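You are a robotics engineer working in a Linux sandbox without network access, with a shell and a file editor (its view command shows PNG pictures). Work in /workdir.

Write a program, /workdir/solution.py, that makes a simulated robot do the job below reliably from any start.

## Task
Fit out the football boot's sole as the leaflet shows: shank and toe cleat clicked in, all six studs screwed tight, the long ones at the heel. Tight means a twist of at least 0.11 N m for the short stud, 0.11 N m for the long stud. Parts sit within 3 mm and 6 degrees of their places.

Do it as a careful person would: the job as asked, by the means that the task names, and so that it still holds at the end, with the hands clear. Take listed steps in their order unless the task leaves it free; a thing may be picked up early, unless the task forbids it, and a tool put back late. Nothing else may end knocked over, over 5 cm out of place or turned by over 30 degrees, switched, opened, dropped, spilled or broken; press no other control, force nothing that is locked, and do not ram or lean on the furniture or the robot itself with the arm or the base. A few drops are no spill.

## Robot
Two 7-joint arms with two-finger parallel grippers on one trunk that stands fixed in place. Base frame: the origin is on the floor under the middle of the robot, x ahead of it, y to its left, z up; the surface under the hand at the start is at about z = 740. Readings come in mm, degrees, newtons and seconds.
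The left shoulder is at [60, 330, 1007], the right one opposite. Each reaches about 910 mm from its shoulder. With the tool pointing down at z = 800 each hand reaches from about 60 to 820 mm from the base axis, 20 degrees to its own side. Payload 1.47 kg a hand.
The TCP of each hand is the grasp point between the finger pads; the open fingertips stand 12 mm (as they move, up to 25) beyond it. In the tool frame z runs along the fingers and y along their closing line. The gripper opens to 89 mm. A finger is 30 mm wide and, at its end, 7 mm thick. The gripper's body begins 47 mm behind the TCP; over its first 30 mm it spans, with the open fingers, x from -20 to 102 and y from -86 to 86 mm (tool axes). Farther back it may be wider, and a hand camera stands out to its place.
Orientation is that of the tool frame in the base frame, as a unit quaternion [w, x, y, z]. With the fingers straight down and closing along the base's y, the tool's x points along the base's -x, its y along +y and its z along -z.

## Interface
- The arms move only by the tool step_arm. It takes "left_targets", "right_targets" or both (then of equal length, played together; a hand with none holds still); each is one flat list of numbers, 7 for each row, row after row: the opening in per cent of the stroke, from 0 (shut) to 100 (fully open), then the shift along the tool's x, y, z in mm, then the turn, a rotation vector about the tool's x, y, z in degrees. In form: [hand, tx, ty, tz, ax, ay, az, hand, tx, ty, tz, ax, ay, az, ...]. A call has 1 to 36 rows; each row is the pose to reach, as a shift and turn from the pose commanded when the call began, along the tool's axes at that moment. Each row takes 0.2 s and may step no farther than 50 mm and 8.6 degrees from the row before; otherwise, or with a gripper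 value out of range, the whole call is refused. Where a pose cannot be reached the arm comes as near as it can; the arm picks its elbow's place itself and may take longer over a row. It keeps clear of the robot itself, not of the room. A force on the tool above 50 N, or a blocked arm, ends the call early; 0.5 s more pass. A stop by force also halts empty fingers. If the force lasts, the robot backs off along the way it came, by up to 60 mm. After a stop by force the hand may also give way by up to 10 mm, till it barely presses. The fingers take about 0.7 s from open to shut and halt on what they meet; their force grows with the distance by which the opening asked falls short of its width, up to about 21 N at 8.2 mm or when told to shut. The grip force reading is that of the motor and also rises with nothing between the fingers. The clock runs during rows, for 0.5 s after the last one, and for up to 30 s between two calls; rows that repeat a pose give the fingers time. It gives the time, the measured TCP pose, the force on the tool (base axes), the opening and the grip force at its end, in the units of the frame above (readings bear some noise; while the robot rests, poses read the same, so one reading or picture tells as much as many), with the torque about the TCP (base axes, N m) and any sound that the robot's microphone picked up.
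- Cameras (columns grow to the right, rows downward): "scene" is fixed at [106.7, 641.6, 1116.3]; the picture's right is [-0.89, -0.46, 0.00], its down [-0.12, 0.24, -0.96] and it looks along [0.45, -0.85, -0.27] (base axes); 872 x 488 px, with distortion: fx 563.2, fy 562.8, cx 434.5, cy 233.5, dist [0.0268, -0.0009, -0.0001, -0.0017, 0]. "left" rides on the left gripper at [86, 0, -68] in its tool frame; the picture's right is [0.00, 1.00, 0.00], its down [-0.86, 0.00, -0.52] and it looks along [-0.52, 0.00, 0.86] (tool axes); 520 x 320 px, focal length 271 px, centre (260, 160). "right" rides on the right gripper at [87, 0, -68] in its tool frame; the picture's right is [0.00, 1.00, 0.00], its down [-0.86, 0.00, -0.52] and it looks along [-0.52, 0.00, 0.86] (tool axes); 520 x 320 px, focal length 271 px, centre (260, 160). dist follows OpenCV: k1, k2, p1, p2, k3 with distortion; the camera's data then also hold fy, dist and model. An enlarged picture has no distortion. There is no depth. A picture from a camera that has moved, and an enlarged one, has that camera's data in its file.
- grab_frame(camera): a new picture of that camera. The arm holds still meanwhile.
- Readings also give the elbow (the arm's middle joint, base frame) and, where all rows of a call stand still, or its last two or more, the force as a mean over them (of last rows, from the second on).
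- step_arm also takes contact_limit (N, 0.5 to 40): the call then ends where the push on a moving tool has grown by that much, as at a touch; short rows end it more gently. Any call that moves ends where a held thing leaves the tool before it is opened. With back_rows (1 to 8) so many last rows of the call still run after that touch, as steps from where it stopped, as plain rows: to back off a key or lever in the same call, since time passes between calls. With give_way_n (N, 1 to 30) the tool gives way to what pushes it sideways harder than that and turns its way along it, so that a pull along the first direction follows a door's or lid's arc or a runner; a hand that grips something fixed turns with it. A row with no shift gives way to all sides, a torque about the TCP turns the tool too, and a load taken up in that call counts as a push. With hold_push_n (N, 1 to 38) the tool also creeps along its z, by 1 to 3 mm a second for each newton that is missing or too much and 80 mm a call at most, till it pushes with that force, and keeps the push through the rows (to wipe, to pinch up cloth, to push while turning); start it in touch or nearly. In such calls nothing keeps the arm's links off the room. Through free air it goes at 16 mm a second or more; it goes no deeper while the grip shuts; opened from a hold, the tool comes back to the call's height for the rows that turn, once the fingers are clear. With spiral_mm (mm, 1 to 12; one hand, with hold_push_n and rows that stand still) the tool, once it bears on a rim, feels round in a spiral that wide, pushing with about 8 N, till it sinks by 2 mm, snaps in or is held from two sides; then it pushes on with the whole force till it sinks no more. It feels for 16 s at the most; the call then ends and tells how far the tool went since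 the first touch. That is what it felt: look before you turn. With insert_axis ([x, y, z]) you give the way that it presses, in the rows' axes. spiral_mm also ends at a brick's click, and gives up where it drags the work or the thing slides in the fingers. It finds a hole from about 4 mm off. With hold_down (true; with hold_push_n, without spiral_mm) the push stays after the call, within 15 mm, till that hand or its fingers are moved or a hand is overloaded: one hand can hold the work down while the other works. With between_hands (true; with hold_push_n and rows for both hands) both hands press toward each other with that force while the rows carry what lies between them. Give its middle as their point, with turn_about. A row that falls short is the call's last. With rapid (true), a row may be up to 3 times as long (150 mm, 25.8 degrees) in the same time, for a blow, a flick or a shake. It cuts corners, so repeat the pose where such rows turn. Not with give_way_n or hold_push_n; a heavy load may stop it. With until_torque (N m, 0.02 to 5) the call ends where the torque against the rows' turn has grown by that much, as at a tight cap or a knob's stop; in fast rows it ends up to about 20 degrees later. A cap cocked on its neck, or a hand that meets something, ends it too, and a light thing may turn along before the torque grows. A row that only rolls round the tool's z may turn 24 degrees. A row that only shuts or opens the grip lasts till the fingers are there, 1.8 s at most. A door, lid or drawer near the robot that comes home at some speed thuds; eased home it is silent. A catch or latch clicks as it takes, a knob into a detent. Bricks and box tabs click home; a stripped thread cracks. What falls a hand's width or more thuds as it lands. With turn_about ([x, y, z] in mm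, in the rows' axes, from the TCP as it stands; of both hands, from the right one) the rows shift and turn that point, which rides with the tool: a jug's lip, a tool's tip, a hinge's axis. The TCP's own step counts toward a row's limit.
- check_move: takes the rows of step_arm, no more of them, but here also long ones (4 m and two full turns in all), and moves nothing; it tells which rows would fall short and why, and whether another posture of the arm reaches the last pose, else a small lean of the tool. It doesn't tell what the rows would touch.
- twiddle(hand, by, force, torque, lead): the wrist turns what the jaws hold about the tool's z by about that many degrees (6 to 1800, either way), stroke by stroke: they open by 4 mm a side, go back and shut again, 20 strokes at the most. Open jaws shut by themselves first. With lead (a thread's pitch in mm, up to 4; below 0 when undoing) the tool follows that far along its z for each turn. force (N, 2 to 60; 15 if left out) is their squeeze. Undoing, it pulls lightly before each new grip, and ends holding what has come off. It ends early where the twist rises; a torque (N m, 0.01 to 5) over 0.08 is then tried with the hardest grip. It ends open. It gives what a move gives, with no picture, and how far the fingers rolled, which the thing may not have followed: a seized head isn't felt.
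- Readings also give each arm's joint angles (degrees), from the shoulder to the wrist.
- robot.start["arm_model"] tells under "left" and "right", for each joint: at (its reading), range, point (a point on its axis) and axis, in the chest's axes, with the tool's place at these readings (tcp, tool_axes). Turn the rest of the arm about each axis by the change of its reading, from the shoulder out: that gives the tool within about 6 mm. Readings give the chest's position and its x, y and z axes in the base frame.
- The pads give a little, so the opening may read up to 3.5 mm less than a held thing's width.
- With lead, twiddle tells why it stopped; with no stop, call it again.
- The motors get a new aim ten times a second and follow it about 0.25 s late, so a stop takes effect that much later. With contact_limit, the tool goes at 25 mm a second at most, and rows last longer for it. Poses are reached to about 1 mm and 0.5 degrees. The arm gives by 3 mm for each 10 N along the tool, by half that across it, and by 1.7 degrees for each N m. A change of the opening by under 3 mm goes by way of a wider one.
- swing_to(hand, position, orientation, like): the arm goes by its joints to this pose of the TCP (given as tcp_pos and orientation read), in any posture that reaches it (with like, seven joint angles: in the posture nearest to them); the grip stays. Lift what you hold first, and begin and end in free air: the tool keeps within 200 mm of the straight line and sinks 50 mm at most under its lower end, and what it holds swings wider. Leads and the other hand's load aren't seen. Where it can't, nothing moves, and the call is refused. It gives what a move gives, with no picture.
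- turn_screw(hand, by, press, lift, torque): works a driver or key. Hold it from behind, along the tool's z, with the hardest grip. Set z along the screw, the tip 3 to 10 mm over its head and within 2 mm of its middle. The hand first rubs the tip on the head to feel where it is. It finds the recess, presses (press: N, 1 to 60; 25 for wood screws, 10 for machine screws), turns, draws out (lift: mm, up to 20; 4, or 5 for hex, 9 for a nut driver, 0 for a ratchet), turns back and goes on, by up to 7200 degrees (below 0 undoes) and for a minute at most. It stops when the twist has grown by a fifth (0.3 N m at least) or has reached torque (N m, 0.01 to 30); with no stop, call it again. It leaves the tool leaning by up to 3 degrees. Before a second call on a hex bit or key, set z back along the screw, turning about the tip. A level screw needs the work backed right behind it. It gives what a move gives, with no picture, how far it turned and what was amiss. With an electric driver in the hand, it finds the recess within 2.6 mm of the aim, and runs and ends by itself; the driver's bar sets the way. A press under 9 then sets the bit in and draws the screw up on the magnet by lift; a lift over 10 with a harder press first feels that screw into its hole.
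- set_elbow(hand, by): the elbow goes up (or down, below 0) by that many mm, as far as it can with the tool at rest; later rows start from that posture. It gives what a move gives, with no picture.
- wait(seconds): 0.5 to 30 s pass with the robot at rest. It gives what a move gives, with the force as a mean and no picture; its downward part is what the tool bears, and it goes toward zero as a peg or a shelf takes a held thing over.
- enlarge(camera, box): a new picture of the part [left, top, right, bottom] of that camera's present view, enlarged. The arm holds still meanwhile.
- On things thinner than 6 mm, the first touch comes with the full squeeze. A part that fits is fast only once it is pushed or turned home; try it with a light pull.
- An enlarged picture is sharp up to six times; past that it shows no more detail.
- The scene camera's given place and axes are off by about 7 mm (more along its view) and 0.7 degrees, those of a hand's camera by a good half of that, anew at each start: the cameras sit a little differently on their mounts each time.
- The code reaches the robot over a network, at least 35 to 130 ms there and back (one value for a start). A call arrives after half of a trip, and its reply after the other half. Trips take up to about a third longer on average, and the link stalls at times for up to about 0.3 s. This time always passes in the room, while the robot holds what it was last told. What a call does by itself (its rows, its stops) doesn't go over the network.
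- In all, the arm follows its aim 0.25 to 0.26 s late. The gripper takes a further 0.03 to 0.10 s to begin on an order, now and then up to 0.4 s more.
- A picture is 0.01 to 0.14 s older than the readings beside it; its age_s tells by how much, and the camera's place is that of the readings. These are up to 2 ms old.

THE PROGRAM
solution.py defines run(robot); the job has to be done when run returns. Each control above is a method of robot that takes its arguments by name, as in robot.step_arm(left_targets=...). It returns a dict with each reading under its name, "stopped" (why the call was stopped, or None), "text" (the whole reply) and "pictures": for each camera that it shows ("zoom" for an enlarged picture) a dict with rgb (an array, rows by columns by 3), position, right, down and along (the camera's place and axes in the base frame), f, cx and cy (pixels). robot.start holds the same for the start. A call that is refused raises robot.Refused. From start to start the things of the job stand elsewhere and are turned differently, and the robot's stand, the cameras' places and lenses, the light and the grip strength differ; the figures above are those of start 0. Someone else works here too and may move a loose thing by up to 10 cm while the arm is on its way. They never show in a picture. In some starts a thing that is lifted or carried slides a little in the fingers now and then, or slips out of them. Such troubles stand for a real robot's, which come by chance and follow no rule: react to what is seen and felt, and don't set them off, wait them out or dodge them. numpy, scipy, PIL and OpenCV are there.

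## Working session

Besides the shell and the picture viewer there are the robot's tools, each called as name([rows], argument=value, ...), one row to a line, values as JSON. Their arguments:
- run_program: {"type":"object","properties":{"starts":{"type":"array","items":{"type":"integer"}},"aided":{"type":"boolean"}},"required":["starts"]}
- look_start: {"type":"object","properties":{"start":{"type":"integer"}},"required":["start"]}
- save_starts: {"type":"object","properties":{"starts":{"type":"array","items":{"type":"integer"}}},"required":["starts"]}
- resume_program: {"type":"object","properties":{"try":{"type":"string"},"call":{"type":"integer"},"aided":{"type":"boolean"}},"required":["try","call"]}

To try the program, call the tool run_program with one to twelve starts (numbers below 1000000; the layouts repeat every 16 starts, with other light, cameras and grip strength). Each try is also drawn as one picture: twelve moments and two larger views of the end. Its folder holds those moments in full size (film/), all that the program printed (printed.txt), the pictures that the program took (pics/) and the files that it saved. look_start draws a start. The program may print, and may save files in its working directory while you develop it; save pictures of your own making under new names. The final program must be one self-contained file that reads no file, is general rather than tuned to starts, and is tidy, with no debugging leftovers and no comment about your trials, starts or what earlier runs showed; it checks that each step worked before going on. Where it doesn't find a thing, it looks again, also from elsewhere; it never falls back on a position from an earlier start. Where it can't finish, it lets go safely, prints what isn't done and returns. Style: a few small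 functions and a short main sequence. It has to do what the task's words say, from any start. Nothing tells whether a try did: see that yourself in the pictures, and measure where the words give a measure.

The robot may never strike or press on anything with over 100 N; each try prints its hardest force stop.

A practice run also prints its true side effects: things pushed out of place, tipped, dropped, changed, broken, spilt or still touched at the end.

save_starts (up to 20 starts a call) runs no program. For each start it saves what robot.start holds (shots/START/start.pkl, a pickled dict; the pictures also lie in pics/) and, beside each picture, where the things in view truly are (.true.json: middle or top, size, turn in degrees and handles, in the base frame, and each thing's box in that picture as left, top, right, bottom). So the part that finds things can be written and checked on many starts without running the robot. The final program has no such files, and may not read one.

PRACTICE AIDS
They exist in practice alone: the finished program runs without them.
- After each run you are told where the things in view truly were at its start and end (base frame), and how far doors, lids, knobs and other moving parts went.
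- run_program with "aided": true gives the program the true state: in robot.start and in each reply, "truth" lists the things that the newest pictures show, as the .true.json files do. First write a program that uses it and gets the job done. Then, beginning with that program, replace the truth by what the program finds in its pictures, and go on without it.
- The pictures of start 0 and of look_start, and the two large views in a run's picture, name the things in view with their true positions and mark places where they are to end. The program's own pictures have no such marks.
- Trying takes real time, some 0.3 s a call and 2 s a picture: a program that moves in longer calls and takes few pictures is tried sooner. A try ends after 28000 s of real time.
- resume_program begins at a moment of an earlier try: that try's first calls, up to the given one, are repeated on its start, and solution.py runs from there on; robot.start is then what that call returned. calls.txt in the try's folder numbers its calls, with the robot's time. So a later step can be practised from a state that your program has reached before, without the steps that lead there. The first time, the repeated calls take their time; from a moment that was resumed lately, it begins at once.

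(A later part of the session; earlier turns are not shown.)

```bash
cd /workdir; cat dev/src/a_* dev/src/b_*
```

```text
"""Fit out a football boot's sole: shank, toe cleat, two rails, heel bridge and six studs.

Lengths are in mm and angles in degrees. A pose is a 4 x 4 matrix in the base frame.
"""
import itertools
import re
from contextlib import suppress
from dataclasses import dataclass
from functools import lru_cache
from operator import itemgetter

import cv2
import numpy as np
from scipy.ndimage import map_coordinates
from scipy.optimize import least_squares, minimize
from scipy.spatial import ConvexHull
from scipy.spatial.transform import Rotation

X, Y, Z = np.eye(3)
first = itemgetter(0)


class Failed(Exception):
    """A step did not work."""


# ---------------------------------------------------------------- poses

def turn(vector):
    pose = np.eye(4)
    pose[:3, :3] = Rotation.from_rotvec(vector, degrees=True).as_matrix()
    return pose


def shift(vector):
    pose = np.eye(4)
    pose[:3, 3] = vector
    return pose


def place(pose):
    return pose[:3, 3]


def rotvec(pose):
    return Rotation.from_matrix(pose[:3, :3]).as_rotvec(degrees=True)


def inverse(pose):
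    return np.linalg.inv(pose)


def apply(pose, points):
    return np.asarray(points) @ pose[:3, :3].T + pose[:3, 3]


def nudged(pose, change):
    """The pose shifted by change[:3] and turned about its origin by change[3:], in base axes."""
    return shift(place(pose) + change[:3]) @ turn(change[3:]) @ shift(-place(pose)) @ pose


def norm(vector):
    return np.linalg.norm(vector, axis=-1)


def heading(vector):
    return np.degrees(np.arctan2(vector[1], vector[0]))


def wrapped(angle):
    return (angle + 180) % 360 - 180


def tilt_of(axis):
    return np.degrees(np.arctan2(norm(axis[:2]), axis[2]))


def near(pose, other, distance, angle):
    return norm(place(pose) - place(other)) < distance and norm(rotvec(inverse(pose) @ other)) < angle


def pointing_down(yaw):
    return turn(Z * yaw) @ turn(Y * 180)


def lean_and_yaw(tool):
    """Splits a tool's orientation so that it equals turn(lean) @ pointing_down(yaw)."""
    axis = np.cross(-Z, tool[:3, 2])
    lean = axis / max(norm(axis), 1e-9) * tilt_of(-tool[:3, 2])
    return lean, heading(-(turn(-lean) @ tool)[:3, 0])


# ---------------------------------------------------------------- shapes

def ring(radius, z, half=(0, 0), sides=24):
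    """The corners of a level polygon; with half, of a rectangle with rounded corners."""
    angles = (np.arange(sides) + (0.5 if sides > 6 else 0)) * 2 * np.pi / sides
    rim = np.c_[np.cos(angles), np.sin(angles)]
    return np.c_[rim * radius + np.sign(rim) * half, np.full(sides, z)]


def prism(radius, low, high, half=(0, 0), sides=24):
    return np.vstack([ring(radius, low, half, sides), ring(radius, high, half, sides)])


def box(x, y, z):
    return np.array(list(itertools.product(x, y, z)), float)


def faces(corners):
    """The planes that bound the convex body with these corners."""
    return np.unique(ConvexHull(corners).equations.round(5), axis=0)


def column(corners, yaw=0):
    """The planes of an upright column that holds these corners. Heights over its top count double."""
    normals = np.vstack([apply(turn(Z * (yaw + 11.25)), ring(1, 0, sides=16)), 2 * Z])
    return np.c_[normals, -(corners @ normals.T).max(0)]


def outside(planes, points):
    """How far each point is out of a convex body (below 0 inside it)."""
    return (points @ planes[:, :-1].T + planes[:, -1]).max(-1)


def crosses(planes, points, eye):
    """Whether the line from each point to the eye passes through a convex body."""
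    before = points @ planes[:, :3].T + planes[:, 3]
    closing = before - (planes[:, :3] @ eye + planes[:, 3]) + 1e-12
    enter = np.where(closing > 0, before / closing, 0).max(-1, initial=0)
    leave = np.where(closing < 0, before / closing, 1).min(-1, initial=1)
    return enter < leave


def edge_samples(corners):
    """Rows of point, tangent, the two faces' normals and length, along a convex body's edges."""
    hull = ConvexHull(corners)
    for face, others in enumerate(hull.neighbors):
        for other in others[others > face]:
            normals = hull.equations[[face, other], :3]
            start, end = corners[np.intersect1d(*hull.simplices[[face, other]])]
            length = norm(end - start)
            count = int(np.ceil(length / 2))
            if normals[0] @ normals[1] < 0.9999 and length > 0.2:
                for share in (np.arange(count) + 0.5) / count:
                    yield [*(start + (end - start) * share), *(end - start) / length, *normals.ravel(), length / count]


class Solid:
    """Convex pieces whose edges can be matched in a picture."""

    def __init__(self, *pieces):
        self.corners = np.vstack(pieces)
        self.planes = [faces(piece) for piece in pieces]
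        samples = np.array([row for piece in pieces for row in edge_samples(piece)])
        self.points, self.tangents, self.normal_a, self.normal_b, self.lengths = np.split(samples, [3, 6, 9, 12], 1)
        self.sharp = (self.normal_a * self.normal_b).sum(1) < 0.75

    def edges_seen_from(self, eye, covers=()):
        """Points, tangents and lengths of the outlines and creases that nothing hides."""
        rays = eye - self.points
        front_a, front_b = (rays * self.normal_a).sum(1) > 0, (rays * self.normal_b).sum(1) > 0
        seen = np.flatnonzero((front_a != front_b) | (self.sharp & front_a))
        for planes in [*self.planes, *covers]:
            seen = seen[~crosses(planes + [0, 0, 0, 0.1], self.points[seen], eye)]
        return self.points[seen], self.tangents[seen], self.lengths[seen, 0]


# ---------------------------------------------------------------- the parts

class Kind:
    """A sort of part. Its origin is the point to grip, with x along it and z up as it is fitted."""

    def __init__(self, name, colour, pieces, grip_height, tilts, screws=False, clicks=False):
        self.name, self.colour, self.grip_height, self.tilts = name, colour, grip_height, tilts
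        self.screws, self.clicks, self.period = screws, clicks, 60 if screws else 180
        pieces = [piece - Z * grip_height for piece in pieces]
        self.corners = np.vstack(pieces)
        self.radius = norm(self.corners).max()
        self.marks = [piece for piece in pieces if np.ptp(piece[:, 2]) < 0.1]
        # A stud lies, and is gripped, where its hexagon shows corners.
        self.solid = Solid(*[apply(turn(Z * 30 * screws), piece) for piece in pieces])

    def resting(self, spot, yaw, tilt):
        """The pose in which it lies on this spot, rolled about its x by tilt."""
        roll = turn(X * tilt)
        return shift(spot - Z * apply(roll, self.corners)[:, 2].min()) @ turn(Z * yaw) @ roll


def strap(spacing):
    holes = [prism(6.2, 7.3, 7.35) + X * side * spacing / 2 for side in (-1, 1)]
    return [prism(10.5, 0, 7.3, (spacing / 2 + 0.1, 0)), *holes]


def insert(length, width, height, stripe):
    half = length / 2 - 3.5, width / 2 - 3.5
    return [np.vstack([prism(3.5, 0, height - 1.1, half), ring(2.4, height, half)]),
            box((4 - length / 2, length / 2 - 4), (-stripe / 2, stripe / 2), (height, height + 0.05))]


def stud(height, base):
    thread = [prism(2.3, z, z + 1.8, sides=12) for z in (0, 1.85, 3.7)]
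    return [*thread, prism(9.7, 5.5, 13.4, sides=6), np.vstack([ring(base, 13.4), ring(5.3, height)])]


SHANK = Kind("shank", "charcoal", insert(44, 15.6, 11.5, 8), 8.5, (0, 90, 180), clicks=True)
CLEAT = Kind("toe cleat", "red", insert(28, 11.8, 13, 4), 9, (0, 90, 180), clicks=True)
RAIL = Kind("forefoot rail", "orange", strap(48), 4.5, (0, 90))
BRIDGE = Kind("heel bridge", "blue", strap(41), 4.5, (0, 90))
SHORT_STUD = Kind("short stud", "silver", stud(18.9, 8.3), 9.5, (0, 39, 90, 180), screws=True)
LONG_STUD = Kind("long stud", "black", stud(22.8, 7.8), 9.5, (0, 39, 104.5, 180), screws=True)
KINDS = [SHANK, CLEAT, RAIL, BRIDGE, SHORT_STUD, LONG_STUD]
PITCH = 0.8
TIGHT = 0.15
LEAST_TURN = 1700


# ---------------------------------------------------------------- the boot on its stand
# Its origin is on the table under the middle of the four forefoot posts, with y towards the heel.

TABLE = 740
SOLE = 133
POSTS = np.array([[-24.5, -24], [24.5, -24], [-24.5, 24], [24.5, 24], [-18.7, 107], [22.3, 107]]) @ [X, Y] + Z * 136
STUD_SET, STUD_HOME = 139.6, 135.3
OUTLINE = np.array([[-2, -76], [20, -69], [36, -48], [46, -10], [47, 20], [37, 120], [25, 143], [2, 151],
                    [-21, 143], [-33, 120], [-45, 15], [-45, -10], [-39, -48], [-24, -69]])
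BOOT = np.array([[x, y, z] for x, y in OUTLINE for z in (0, SOLE)])
STAND = box((-48, 52), (-84, 166), (0, 8))
RACK = box((-70, 14), (-284, -124), (0, 16))
RACK_HOLES = box((-52, -4), (-250, -204, -158), (16,))
SCREWS = np.vstack([box((-28,), (-273, -135), (19,)), box((-34, 38), (-70, 152), (11,))])
SUPPORTS = [STAND, RACK, *[box((-4, 4), (-4, 4), (-16, -6)) + hole for hole in RACK_HOLES], BOOT]
FIXTURES = [STAND, RACK, BOOT, *[prism(6, -136, 4, sides=8) + post for post in POSTS],
            *[prism(5, -11, 1, sides=8) + screw for screw in SCREWS]]
LEAFLET = np.vstack([box((0, 250), (-210, 210), (0,)), box((193,), (-210, 210), (265,))])

# What the leaflet shows, in its order: each part with the place of its underside and its turn.
STEPS = [(SHANK, [1.85, 63, SOLE], 90), (CLEAT, [-1.85, -56.3, SOLE], 0),
         (RAIL, [24.5, 0, SOLE], 90), (RAIL, [-24.5, 0, SOLE], 90), (BRIDGE, [1.8, 107, SOLE], 0),
         *[(SHORT_STUD, [x, y, STUD_HOME], 0) for x, y, _ in POSTS[:4]],
         *[(LONG_STUD, [x, y, STUD_HOME], 0) for x, y, _ in POSTS[4:]]]


# ---------------------------------------------------------------- the gripper, in its tool frame

STROKE = 89
CAMERA_MOUNT = shift([86.5, 0, -68]) @ turn(Y * -31.13) @ turn(Z * 90)
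HOUSING = [((-20, 20), (-52, 52), (-77, -47)), ((-37, 37), (-52, 52), (-150, -77)), ((-62, -20), (-25, 25), (-115, -70)),
           ((65, 102), (-20, 20), (-95, -52)), ((37, 75), (-15, 15), (-140, -85)), ((-45, 45), (-45, 45), (-280, -150))]


def fingertip(gap):
    """How far the fingers reach beyond the TCP at this opening."""
    return np.sqrt(55 ** 2 - (gap / 2 - 9) ** 2) - 29.9


def fingers(gap):
    """The ranges in x, y and z of the boxes that make up both fingers."""
    tip = fingertip(gap)
    return [((-width, width), (side * (gap / 2 + inner), side * (gap / 2 + outer)), (tip - high, tip - low))
            for side in (-1, 1)
            for width, inner, outer, low, high in ((15, 0, 7, 0, 50), (11, 7, 13, 11, 60), (15, 0, 42, 48, 100))]


def skin(boxes, step):
    """Points all over the faces of these boxes."""
    points = []
    for ranges in boxes:
        grid = box(*[np.linspace(low, high, int(abs(high - low) / step) + 2) for low, high in ranges])
        points.append(grid[np.isclose(grid[:, :, None], ranges).any((1, 2))])
    return np.vstack(points)


@lru_cache
def gripper_skin(width, opening):
    """Columns of x, y, z and 1 all over the fingers at both gaps, and over the housing with room to spare."""
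    boxes = fingers(width) + fingers(opening)
    points = np.vstack([skin(boxes[0::3] + boxes[1::3], 6), skin(boxes[2::3], 15), skin(np.add(HOUSING, (-5, 5)), 20)])
    return np.vstack([points.T, np.ones(len(points))])
```

```bash
cd /workdir; cat dev/src/c_* dev/src/d_*
```

```text
# ---------------------------------------------------------------- pictures

class View:
    """A hand camera's picture, with the tool's pose and the camera's mount at that moment."""

    def __init__(self, picture, tool, mount, gap):
        self.rgb, self.tool, self.mount = picture["rgb"], tool, mount
        self.focal, self.centre = picture["f"], np.array([picture["cx"], picture["cy"]])
        self.fingers = [apply(tool, box(*ranges)) for ranges in fingers(gap)]
        self.covers = [faces(corners) for corners in self.fingers]
        self.light = cv2.GaussianBlur(np.log(self.rgb.astype(np.float32) + 8), (0, 0), 1.0)
        self.tint = self.light[..., [0, 2]] - self.light[..., [1]]
        self.fields = {}

    @property
    def camera(self):
        return self.tool @ self.mount

    def pixels(self, points):
        local = apply(inverse(self.camera), points)
        return self.centre + self.focal * local[..., :2] / np.maximum(local[..., 2:], 1)

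    def on_level(self, pixels, z):
        """Where the rays through these pixels meet the level z."""
        camera = self.camera
        rays = (np.asarray(pixels) - self.centre) / self.focal @ camera[:3, :2].T + camera[:3, 2]
        return place(camera) + rays * (z - camera[2, 3]) / np.minimum(rays[..., 2:], -1e-3)

    def pixels_per_mm(self, point):
        return self.focal / apply(inverse(self.camera), point)[2]

    def sample(self, image, points):
        """An image's values where these points appear; 0 for those out of view."""
        columns, rows = np.moveaxis(self.pixels(points), -1, 0)
        return map_coordinates(image, [rows, columns], order=0)

    def silhouette(self, bodies):
        mask = np.zeros(self.rgb.shape[:2], np.uint8)
        for corners in bodies:
            cv2.fillConvexPoly(mask, cv2.convexHull(self.pixels(corners).round().astype(np.int32)), 1)
        return mask > 0

    def slopes(self):
        """Per pixel and colour, the gradient as a complex number, with changes of tint stressed."""
        light = self.light + 1.5 * (self.light - self.light.mean(2, keepdims=True))
        return np.gradient(light, axis=1) + 1j * np.gradient(light, axis=0)

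    def edge_field(self, blur):
        """Per pixel, the direction of the sharp edge nearby as a doubled angle, and its strength up to about 1."""
        if not self.fields:
            slopes = self.slopes()
            steep = norm(slopes) / np.sqrt(3)
            sharp = np.maximum(steep - norm(smoothed(slopes, 2.5)) / np.sqrt(3), 0).astype(np.float32)
            crest = sharp ** 2 / (cv2.dilate(sharp, np.ones((3, 3))) ** 2 + 0.008 ** 2)
            self.fields[0] = (crest * (slopes ** 2).mean(2) / (steep ** 2 + 1e-9)).astype(np.complex64)
        blur = round(max(blur, 0.75) * 4) / 4
        if blur not in self.fields:
            field = smoothed(self.fields[0], blur) * np.float32(np.hypot(1, blur / 0.65))
            self.fields[blur] = 1.2 * field / np.sqrt(abs(field) ** 2 + 0.5)
        return self.fields[blur]

    def colours(self, table_tint):
        """Masks of the pixels that have each colour, judged against the table's own tint."""
        red, blue = np.moveaxis(self.tint - table_tint, -1, 0)
        shade = np.percentile(self.light.mean(2), 75) - self.light.mean(2)
        grey = (abs(red + 0.03) < 0.17) & (abs(blue - 0.08) < 0.2)
        return {"table": (np.hypot(red, blue) < 0.045) & (shade < 0.9), "silver": grey & (shade < 0.85),
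                "charcoal": grey & (shade > 0.4), "black": grey & (shade > 0.85),
                "orange": (red > 0.22) & (blue < -0.2), "red": (red > 0.3) & (blue > -0.15),
                "blue": (red < -0.22) & (blue > 0.36)}

    def knots(self, allowed, least):
        """The pixels round which edges run in all directions, as they do on a small part, clearest first."""
        slopes = self.slopes()
        squares = slopes ** 2 / np.sqrt(abs(slopes) ** 2 + 0.04 ** 2).mean(2, keepdims=True) ** 2
        strength = cv2.GaussianBlur(abs(squares).mean(2), (0, 0), 5.5) - abs(smoothed(squares.mean(2), 5.5))
        rows, columns = np.nonzero((strength == cv2.dilate(strength, np.ones((11, 11)))) & (strength > least) & allowed)
        return np.c_[columns, rows][np.argsort(-strength[rows, columns])]


def share(mask, size):
    """Per pixel, how much of the square round it lies in the mask."""
    return cv2.blur(mask.astype(np.float32), (size, size))


def smoothed(field, blur):
    return cv2.GaussianBlur(field.real, (0, 0), blur) + 1j * cv2.GaussianBlur(field.imag, (0, 0), blur)


def visible_edges(solid, pose, view):
    return solid.edges_seen_from(apply(inverse(pose), place(view.camera)), [planes @ pose for planes in view.covers])


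def template(edges, pose, view):
    """The edges' pixels, and weights that sum the edge field there to a score from 0 to 1."""
    points, tangents, lengths = edges
    pixels = view.pixels(apply(pose, points))
    along = (view.pixels(apply(pose, points + tangents)) - pixels) @ [1, 1j]
    weights = -np.conj(along ** 2) / (abs(along) + 1e-9) * lengths
    return pixels, weights / (abs(weights).sum() + 40 * view.pixels_per_mm(place(pose)))


def search(solid, poses, view, offsets):
    """Score and pose of the best match among these offsets, for each of these poses."""
    field = view.edge_field(0.6 * view.pixels_per_mm(place(poses[0])))
    height, width = field.shape
    field = np.pad(field, ((height, height), (width, width))).ravel()
    for pose in poses:
        pixels, weights = template(visible_edges(solid, pose, view), pose, view)
        moves = view.pixels(place(pose) + offsets) - view.pixels(place(pose))
        starts, steps = (np.rint(array).astype(int) @ [1, 3 * width] for array in (pixels + [width, height], moves))
        scores = (field.take(starts + steps[:, None], mode="clip") @ weights.astype(np.complex64)).real
        yield scores.max(), shift(offsets[scores.argmax()]) @ pose


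def refine(solid, pose, view, freedoms):
    """Score and pose of the best match nearby; each freedom is one step of shift and turn."""
    for blur in (0.55, 0.25):
        edges = visible_edges(solid, pose, view)
        field = view.edge_field(blur * view.pixels_per_mm(place(pose)))

        def misfit(amounts):
            pixels, weights = template(edges, nudged(pose, amounts @ freedoms), view)
            return -(map_coordinates(field, pixels.T[::-1], order=1) @ weights).real

        simplex = np.vstack([np.zeros(len(freedoms)), np.eye(len(freedoms)) * blur * 1.5])
        best = minimize(misfit, simplex[0], method="Nelder-Mead",
                        options={"initial_simplex": simplex, "xatol": 0.03, "fatol": 2e-3})
        pose = nudged(pose, best.x @ freedoms)
    return -best.fun, pose


def best_fit(solid, poses, view, offsets, freedoms):
    """Score and pose of the best match near any of these poses."""
    found = sorted(search(solid, poses, view, offsets), key=first, reverse=True)
    return max((refine(solid, pose, view, freedoms) for _, pose in found[:4]), key=first)


def grid(span, across=X, along=Y):
    """Offsets up to span in the plane of two directions, 1 mm apart."""
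    steps = box(range(-span, span + 1), range(-span, span + 1), (0,))
    return steps[norm(steps) <= span, :2] @ [across, along]


# ---------------------------------------------------------------- the arms

CRUISE = TABLE + 220
HOVER = 60
REACH = 649


def backed(tool, height):
    """The tool's pose raised by this height, without a shift along the line on which the fingers shut."""
    way = Z - tool[2, 1] * tool[:3, 1]
    return shift(way * height / way[2]) @ tool


class Arm:
    """One arm with its gripper and its camera."""

    def __init__(self, robot, side):
        self.robot, self.side, self.sign = robot, side, 1 if side == "left" else -1
        self.shoulder = np.array([60, 330 * self.sign, 1007])
        self.mount, self.table_tint, self.opening = CAMERA_MOUNT, None, STROKE
        self.parking = shift([486, 529 * self.sign, 1050]) @ pointing_down(205 * self.sign)
        self.other, self.last_grasp, self.missed, self.pops = None, None, [], []
        self.read(robot.start)

    def read(self, reply):
        """Takes in the readings. The tool's pose scatters round the pose that was aimed at."""
        self.reply, self.gap = reply, reply[f"{self.side}_finger_gap"]
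        self.tool = self.aimed = shift(reply[f"{self.side}_tcp_pos"])
        self.tool[:3, :3] = Rotation.from_quat(np.roll(reply[f"{self.side}_orientation"], -1)).as_matrix()
        if self.heard("pop"):
            self.pops.append(place(self.tool))
        return reply["stopped"]

    def call(self, control, **arguments):
        try:
            return getattr(self.robot, control)(**arguments)
        except self.robot.Refused as refusal:
            raise Failed(f"{control} was refused: {refusal}") from refusal

    def bearing(self, point):
        return heading(point - self.shoulder)

    def wrist(self, tool):
        """Where the forearm ends at this pose of the tool, from the shoulder."""
        point = place(tool) - 247 * tool[:3, 2] - self.shoulder
        across = point - (point @ tool[:3, 2]) * tool[:3, 2]
        return point - 76 * across / norm(across)

    def wrist_angles(self, tool):
        """About how the last three joints stand at this pose, with the elbow up."""
        wrist, (x, y, z) = self.wrist(tool), tool[:3, :3].T
        droop = np.degrees(np.arccos(min((wrist @ wrist + 351 ** 2 - 298 ** 2) / (2 * 351 * norm(wrist)), 1))) + 13
        forearm = turn(Z * heading(wrist)) @ turn(Y * (tilt_of(wrist) - 90 + droop))
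        hand = forearm[:3, :3].T @ np.array([z, -y, x]).T
        return np.degrees([np.arctan2(-hand[1, 0], -hand[2, 0]), np.arccos(hand[0, 0]), np.arctan2(-hand[0, 1], hand[0, 2])])

    def strain(self, tool):
        """What it costs to hold this pose: more when stretched, folded, tilted, twisted or across; inf out of reach."""
        poses = [shift(Z * rise) @ tool for rise in (0, HOVER, max(CRUISE - tool[2, 3], HOVER))]
        stretches = [norm(self.wrist(pose)) for pose in poses]
        if max(stretches[:2]) > REACH - 5 or min(stretches) < 150:
            return np.inf
        twists, bends, rolls = abs(np.array([self.wrist_angles(pose) for pose in poses[::2]])).T
        if twists.max() > 130 or bends.min() < 14 or rolls.max() > 160:
            return np.inf
        excess = [max(stretches) + 50 - REACH, 260 - min(stretches), twists.max() - 70, 28 - bends.min(),
                  rolls.max() - 100, rolls.max(), tilt_of(-tool[:3, 2]), -self.sign * tool[1, 3]]
        return ((np.maximum(excess, 0) / [15, 40, 25, 5, 25, 500, 15, 150]).sum()
                + 6 * sum(near(backed(tool, pose[2, 3] - tool[2, 3]), pose, 50, 15) for pose in self.missed))

    def within_reach(self, tool):
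        """The pose, drawn in on the level if the arm would not reach it."""
        wrist = self.wrist(tool)
        return shift(-wrist * [1, 1, 0] * max(norm(wrist) + 5 - REACH, 0) * REACH / norm(wrist[:2]) ** 2) @ tool

    def path_to(self, goal, step):
        """Poses on the straight way to the goal, turning the way that the wrist's range allows."""
        (lean, yaw), (last_lean, last_yaw) = lean_and_yaw(self.aimed), lean_and_yaw(goal)
        start, way, swing = place(self.aimed), place(goal) - place(self.aimed), wrapped(last_yaw - yaw)
        if abs(swing) > 20:
            (twist, _, roll), joints = self.wrist_angles(goal), self.sign * np.array(self.reply[f"{self.side}_joint angles"])
            allowed = twist + roll - joints[4] - joints[6] + self.bearing(place(goal)) - self.bearing(start)
            swing = allowed + wrapped(swing - allowed)
        count = int(max(norm(way) / step, (abs(swing) + norm(last_lean - lean)) / 8)) + 1
        return [shift(start + way * part) @ turn(lean + (last_lean - lean) * part) @ pointing_down(yaw + swing * part)
                for part in np.arange(1, count + 1) / count]

    def follow(self, poses, **options):
        """Plays these poses as one call, and tells why it stopped, if it did."""
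        rows = [[100 * self.opening / STROKE, *place(step), *rotvec(step)] for step in inverse(self.aimed) @ poses]
        stopped = self.read(self.call("step_arm", **{f"{self.side}_targets": np.ravel(rows).tolist()}, **options))
        if not (stopped or options) and near(self.tool, poses[-1], 6, 3):
            self.aimed = poses[-1]
        return stopped

    def go(self, goal, step=45):
        end = self.within_reach(goal)
        for _ in range(2):
            path = [self.within_reach(pose) for pose in self.path_to(goal, step)]
            for start in range(0, len(path), 20):
                leg = path[start:start + 20]
                if self.follow(leg + leg[-1:]):
                    raise Failed(f"the {self.side} arm was stopped: {self.reply['stopped']}")
            if not near(self.tool, end, 6, 3):
                self.follow([self.aimed] * 4)
                self.aimed = self.tool
            if near(self.tool, end, 6, 3):
                return
        self.missed.append(goal)
        raise Failed(f"the {self.side} arm fell short")

    def settle(self, goal):
        """Goes to the goal, and takes the mean of a few arrivals' scatter out of the aim."""
        self.go(goal, 20)
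        for count in (1.2, 2.2, 3.2):
            error = np.r_[place(self.tool) - place(goal), rotvec(self.tool @ inverse(goal))]
            self.aimed = nudged(goal, error / count)
            self.go(goal)

    def feel(self, goal, force, step):
        """Creeps towards the goal, and tells whether something stopped it."""
        return self.follow(self.path_to(goal, step) + [goal], contact_limit=force)

    def rise(self, height, step=45):
        if height > 2:
            self.go(backed(self.aimed, height), step)

    def travel(self, goal, opening):
        """Goes to the goal over the top of everything on the table, with the other arm out of the way."""
        if goal is not self.parking:
            self.other.park()
        far = not near(self.tool, goal, 20, 15)
        self.rise(far * (CRUISE - self.aimed[2, 3]))
        self.opening = min(opening, STROKE)
        if far and goal[2, 3] < CRUISE:
            self.go(backed(goal, CRUISE - goal[2, 3]))
        self.go(goal)

    @property
    def parked(self):
        return near(self.tool, self.parking, 20, 15)

    def park(self):
        """Takes the arm aside, into a posture with all joints far from their ends."""
        if self.parked:
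            return
        with suppress(Failed):
            self.travel(self.parking, self.opening)
        if self.tool[2, 3] > CRUISE - 25:
            orientation = np.roll(Rotation.from_matrix(self.parking[:3, :3]).as_quat(), 1)
            with suppress(Failed):
                self.read(self.call("swing_to", hand=self.side, position=place(self.parking).tolist(),
                                    orientation=orientation.tolist(), like=[-25, 0, 0, 100, 0, 80, 0]))

    def grip(self, opening):
        self.opening = min(opening, STROKE)
        self.follow([self.aimed] * 3)

    def holds_something(self):
        return self.opening == 0 and self.gap > 4

    def heard(self, sound):
        return bool(re.search(f"heard:.*{sound}", self.reply["text"]))

    def picture(self):
        return View(self.call("grab_frame", camera=self.side)["pictures"][self.side], self.tool, self.mount, self.gap)

    def close_up(self, points):
        """An enlarged picture of the room that these points span."""
        wide = View(self.robot.start["pictures"][self.side], self.tool, self.mount, self.gap)
        pixels = np.clip(wide.pixels(points), 0, wide.rgb.shape[1::-1])
        if np.ptp(pixels, axis=0).min() < 12:
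            raise Failed("the place is out of the camera's view")
        reply = self.call("enlarge", camera=self.side, box=[round(float(edge)) for edge in (*pixels.min(0), *pixels.max(0))])
        return View(reply["pictures"]["zoom"], self.tool, self.mount, self.gap)

    def close_up_round(self, point, radius):
        return self.close_up(point + ring(max(radius, 30), 0) @ (self.tool @ self.mount)[:3, :3].T)

    def aim(self, target, roll, distance, lean=0):
        """Brings the camera to this distance from the target, leaning outwards as far as it must to get there."""
        bearing = self.bearing(target)
        sight = place(CAMERA_MOUNT) + distance * apply(turn(Y * -27), Z)
        for angle in range(lean, 45, 4):
            tool = turn(Z * bearing) @ turn(Y * -angle) @ pointing_down(180 + self.sign * roll)
            tool = shift(target - apply(tool, sight)) @ tool
            tool[2, 3] = max(tool[2, 3], CRUISE)
            if 170 < norm(self.wrist(tool)) < REACH - 20:
                return self.travel(tool, STROKE)
        raise Failed("that view is out of reach")
```

```bash
cd /workdir; cat dev/src/e_* dev/src/f_*
```

```text
# ---------------------------------------------------------------- finding the boot, and how the cameras sit

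def brass_spots(view, level):
    """The middles, in pixels, of the brass patches that are the size of a post at this level."""
    light = view.light.mean(2)
    red, blue = np.moveaxis(view.tint - np.median(view.tint[light >= np.percentile(light, 85)], axis=0), -1, 0)
    brass = cv2.morphologyEx(((blue < -0.3) & (red > -0.05) & (red < 0.5)).astype(np.uint8), cv2.MORPH_CLOSE, np.ones((3, 3)))
    for contour in cv2.findContours(brass, cv2.RETR_EXTERNAL, cv2.CHAIN_APPROX_NONE)[0]:
        moments = cv2.moments(cv2.convexHull(contour))
        if moments["m00"] > 12 and contour.min() > 0 and (contour < np.subtract(light.shape[::-1], 1)).all():
            middle = np.array([moments["m10"], moments["m01"]]) / moments["m00"]
            if 50 < (moments["m00"] + len(contour)) / view.pixels_per_mm(view.on_level(middle, level)) ** 2 < 280:
                yield middle


def match_posts(view):
    """The boot's rough pose, the posts seen and their pixels; None unless five or more show."""
    level = TABLE + POSTS[0, 2]
    pixels = np.array(list(brass_spots(view, level))).reshape(-1, 2)
    spots, matches = view.on_level(pixels, level), []
    for (toe, heel), (front, back) in itertools.product(itertools.permutations(spots, 2), (POSTS[[0, 5]], POSTS[[1, 4]])):
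        if abs(norm(heel - toe) / norm(back - front) - 1) < 0.12:
            boot = shift((toe + heel) / 2) @ turn(Z * (heading(heel - toe) - heading(back - front))) @ shift(-(front + back) / 2)
            gaps = norm(apply(boot, POSTS)[:, None] - spots)
            seen = gaps.min(1) < 10
            if seen.sum() >= 5:
                matches.append((np.minimum(gaps.min(1), 10).sum(), boot, POSTS[seen], pixels[gaps.argmin(1)[seen]]))
    return min(matches, key=first)[1:] if matches else None


def find_boot(arms):
    for (x, y), arm in itertools.product([(520, 0), (620, 0), (420, 0), (520, 200), (520, -200)], arms):
        with suppress(Failed):
            arm.aim(np.array([x, y, TABLE + SOLE]), -60, 300)
            match = match_posts(arm.picture())
            if match:
                return match[0]
    raise Failed("the boot was not found")


def sightings_of_posts(arm, boot):
    """Views of the posts from five sides, each with the posts and their pixels."""
    middle, sightings = apply(boot, POSTS[[0, 5]].mean(0)), []
    for roll, lean in ((-130, 0), (-70, 25), (0, 0), (50, 0), (110, 25), (25, 15), (-40, 10), (-100, 10)):
        with suppress(Failed):
            arm.aim(middle, roll, 200, lean)
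            view = arm.close_up(apply(boot, box((-48, 48), (-48, 130), (SOLE,))))
            match = match_posts(view)
            if match:
                sightings.append((view, *match[1:]))
        if len(sightings) == 5:
            break
    if len(sightings) < 3:
        raise Failed(f"the {arm.side} camera could not be calibrated")
    return sightings


def calibrate(arms, rough):
    """Fits the boot's pose and both cameras' mounts to the posts, and returns the boot's pose."""
    sightings = [sightings_of_posts(arm, rough) for arm in arms]
    spread = np.array([4, 4, 7, 0.4, 0.4, 0.4] * 2 + [50, 50, 1, 20])

    def boot_for(changes):
        return shift(changes[12:15]) @ rough @ turn(Z * changes[15])

    def misfits(changes):
        errors = [0.15 * changes / spread]
        for arm, seen, change in zip(arms, sightings, changes[:12].reshape(2, 6)):
            arm.mount = CAMERA_MOUNT @ shift(change[:3]) @ turn(change[3:])
            for view, posts, pixels in seen:
                view.mount, posts = arm.mount, apply(boot_for(changes), posts)
                errors.append((view.pixels(posts) - pixels).ravel() / view.pixels_per_mm(posts[0]))
        return np.concatenate(errors)

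    best = least_squares(misfits, np.zeros(16), loss="soft_l1", f_scale=0.25).x
    if np.median(abs(misfits(best))) > 0.6:
        raise Failed("the views of the boot disagree")
    return boot_for(best)


# ---------------------------------------------------------------- what lies on the table

CELL = 4
ON_THE_LEVEL = np.diag([1, 1, 1, 4, 4, 4])[[0, 1, 5]]
ANY_WAY = np.diag([1, 1, 1, 4, 4, 4])
GOOD_MATCH, FAIR_MATCH = 0.42, 0.36


@dataclass(eq=False)
class Part:
    kind: Kind
    pose: np.ndarray
    score: float = 0

    @property
    def corners(self):
        return apply(self.pose, self.kind.corners)

    @property
    def tilt(self):
        return tilt_of(self.pose[:3, 2])


class Bench:
    """The boot, the leaflet, the bare table and the parts, as last seen."""

    def __init__(self, boot):
        self.boot, self.level = boot, boot[2, 3]
        self.loose, self.fitted, self.tried_grasps = [], [], []
        self.leaflet = []
        self.cells = place(boot) + box(range(-360, 360, CELL), range(-500, 600, CELL), (0,)).reshape(720 // CELL, -1, 3)
        self.bare = np.zeros(self.cells.shape[:2], bool)
        self.supports = [(column(body)[:-1] @ inverse(boot), self.level + body[:, 2].max()) for body in SUPPORTS]

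    def level_under(self, point):
        return [self.level, *[level for planes, level in self.supports if outside(planes, point) < 0]][-1]

    def levels_along(self, view, point, span):
        """The places on the camera's ray through this point where a part could rest."""
        pixel = view.pixels(point)
        levels = {level for planes, level in self.supports if outside(planes, view.on_level(pixel, level + 8)) < span / 2}
        return [view.on_level(pixel, level + 8) - Z * 8 for level in {self.level, *levels} if abs(level + 8 - point[2]) < 40]

    def obstacles(self, part):
        """The planes of everything that the gripper must keep off when it handles this part, the nearest first."""
        others = [other for other in self.loose + self.fitted if other is not part]
        bodies = [np.array([[0, 0, 2, -2 * self.level]]), *self.leaflet,
                  *[column(body) @ inverse(self.boot) for body in FIXTURES],
                  *[column(other.corners, heading(other.pose[:3, 0])) for other in others]]
        return sorted(bodies, key=lambda planes: outside(planes, place(part.pose) - Z * 10))

    def missing(self):
        """The kinds of which fewer have been found than the leaflet shows."""
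        known = [part.kind for part in self.loose + self.fitted]
        return [kind for kind in KINDS if known.count(kind) < [step[0] for step in STEPS].count(kind)]

    def loose_ones(self, kind):
        return [part for part in self.loose if part.kind is kind]

    def note(self, part):
        self.loose = [other for other in self.loose if norm(place(other.pose) - place(part.pose)) > 12] + [part]

    def find_leaflet(self):
        """Puts the leaflet where the bare table behind the boot ends along a line of its width."""
        strip = box((-16, -6, 10, 30), range(-200, 201, 20), (0,))
        places = place(self.boot) + box(range(80, 280, CELL), range(-260, 340, 10), (0,))
        found = []
        for yaw in range(-14, 15, 2):
            cells = (places[:, None] + apply(turn(Z * yaw), strip) - self.cells[0, 0]) / CELL
            scores = map_coordinates(self.bare * 1.0, [cells[..., 0], cells[..., 1]], order=0) @ -np.sign(strip[:, 0])
            found.append((scores.max() * 2 / len(strip), shift(places[scores.argmax()]) @ turn(Z * yaw)))
        score, pose = max(found, key=first)
        self.leaflet = [faces(apply(pose, LEAFLET))] if score > 0.4 else []

    def open_spots(self, arms, point):
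        """A few roomy places on the table, not too far from the point, that both arms reach."""
        room = cv2.distanceTransform(np.pad(self.bare, 1).astype(np.uint8), cv2.DIST_L2, 5)[1:-1, 1:-1] * CELL
        cells, room = self.cells[::5, ::5].reshape(-1, 3), room[::5, ::5].ravel()
        for part in self.loose:
            room = np.minimum(room, norm(cells - place(part.pose)) - part.kind.radius)
        costs = (np.maximum(75 - room, 0) * 8 + norm(cells - point) / 4
                 + np.maximum(130 - outside(self.supports[-1][0], cells), 0) * 3
                 + sum(np.maximum(norm((cells - arm.shoulder)[:, :2]) - 620, 0) * 3 for arm in arms))
        costs[room < 30] = np.inf
        spots = []
        while len(spots) < 3 and costs.min() < np.inf:
            spots.append(cells[costs.argmin()])
            costs[norm(cells - spots[-1]) < 70] = np.inf
        return spots


def colour_match(view, colours, part):
    """The share of the part's outline that has its colour, or lacks it where a stripe or a hole should show."""
    facing = apply(inverse(part.pose), place(view.camera))[2] > 10
    marks = view.silhouette([apply(part.pose, mark) for mark in part.kind.marks if facing])
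    inside = view.silhouette([part.corners]) & ~view.silhouette(view.fingers)
    return (colours[part.kind.colour] != marks)[inside].sum() / (inside.sum() + 1)


def identify(bench, arm, kinds, point, span):
    """The part of one of these kinds that a close look shows within span of the point, or None."""
    view = arm.close_up_round(point, max(kind.radius for kind in kinds) + span * 0.7)
    colours, found = view.colours(arm.table_tint), []
    for kind, spot in itertools.product(kinds, bench.levels_along(view, point, span)):
        height = spot[2] - bench.level
        for tilt in kind.tilts:
            period = 360 if tilt % 180 else kind.period
            poses = [kind.resting(spot, yaw, tilt) for yaw in np.arange(0, period, 85 / kind.radius)]
            score, pose = best_fit(kind.solid, poses, view, grid(span), ANY_WAY if height > SOLE / 2 else ON_THE_LEVEL)
            part = Part(kind, pose, score)
            colour = colour_match(view, colours, part)
            if score > GOOD_MATCH and colour > 0.7 and abs(bench.level_under(place(pose)) - spot[2]) < 1:
                # A stud on its head passes for an upright one more easily than the other way round.
                bias = 0.07 if kind.screws and tilt == 180 else -0.04 * (tilt > 0)
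                found.append((score + 0.25 * colour - 0.015 * height + bias, part))
    return max(found, key=first)[1] if found else None


def scan(bench, arm, least=0.45):
    """Takes a wide picture, notes the bare table in it and looks closely at whatever may be a missing part."""
    view = arm.picture()
    hidden = view.silhouette([*view.fingers, apply(bench.boot, BOOT)])
    stands = view.silhouette([apply(bench.boot, body) for body in (STAND, RACK)])
    if arm.table_tint is None:
        around = view.silhouette([apply(bench.boot, box((-130, 110), (-120, 300), (0,)))])
        arm.table_tint = np.median(view.tint[around & ~hidden & ~stands], axis=0)
    colours = view.colours(arm.table_tint)
    table = cv2.morphologyEx(colours.pop("table").astype(np.uint8), cv2.MORPH_OPEN, np.ones((7, 7))) > 0
    bench.bare |= view.sample((table & ~hidden & ~stands).astype(np.uint8), bench.cells) > 0
    sole = view.silhouette([apply(bench.boot, BOOT[1::2])]) & ~view.silhouette(view.fingers)
    posts = view.silhouette([apply(bench.boot, prism(6, -3, 4) + post) for post in POSTS])
    clear = share(hidden & ~sole | posts, 9) < 0.01
    grounded = share((table | stands) & ~hidden | sole, 51) > 0.35
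    vivid = {name: share(colours[name], 11) for name in ("orange", "red", "blue")}
    for column, row in view.knots(clear & grounded & (share(sum(colours.values()) > 0, 11) > 0.6), least):
        known = view.silhouette([part.corners for part in bench.loose + bench.fitted])
        hues = [name for name, shares in vivid.items() if shares[row, column] > 0.15]
        kinds = [kind for kind in bench.missing() if (kind.colour in hues if hues else kind.colour not in vivid)]
        point = view.on_level([column, row], bench.level + 8 + SOLE * sole[row, column])
        if kinds and share(known, 7)[row, column] < 0.01 and view.pixels_per_mm(point) > 0.5:
            part = identify(bench, arm, kinds, point, round(max(kind.radius for kind in kinds) / 2 + 11))
            if part:
                bench.note(part)


def viewpoints(bench, arms, round_number):
    """Arm, target and wrist roll of views that cover the table; they differ from round to round."""
    spread, twist = 1 + round_number % 3 * 0.3, (0, 70, -70)[round_number % 3]
    return [(arm, place(bench.boot) + [x, 40 + arm.sign * y * spread, 0], np.clip(roll + twist, -130, 130))
            for arm in arms for x, y, roll in ((90, 0, 50), (90, 250, 0), (-110, 250, -60), (-120, 0, -120))]


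def survey(bench, arms):
    for arm, target, roll in viewpoints(bench, arms, 0):
        with suppress(Failed):
            arm.aim(target, roll, 340)
            scan(bench, arm)
    bench.find_leaflet()


def hunt(bench, arms, kind, last_seen):
    """Looks round, from where a part was last seen outwards, and tells whether one of this kind is then known."""
    below = np.array([*last_seen[:2], bench.level])
    views = [(0.45, (min(arms, key=lambda arm: norm(below - arm.shoulder) - 200 * arm.other.parked), below, 0))]
    for number, least in enumerate((0.45, 0.38, 0.32)):
        views += [(least, view) for view in sorted(viewpoints(bench, arms, number), key=lambda view: norm(view[1] - below))]
    for least, (arm, target, roll) in views:
        with suppress(Failed):
            arm.aim(target, roll, 340)
            scan(bench, arm, least)
        if bench.loose_ones(kind):
            return True
    return False
```

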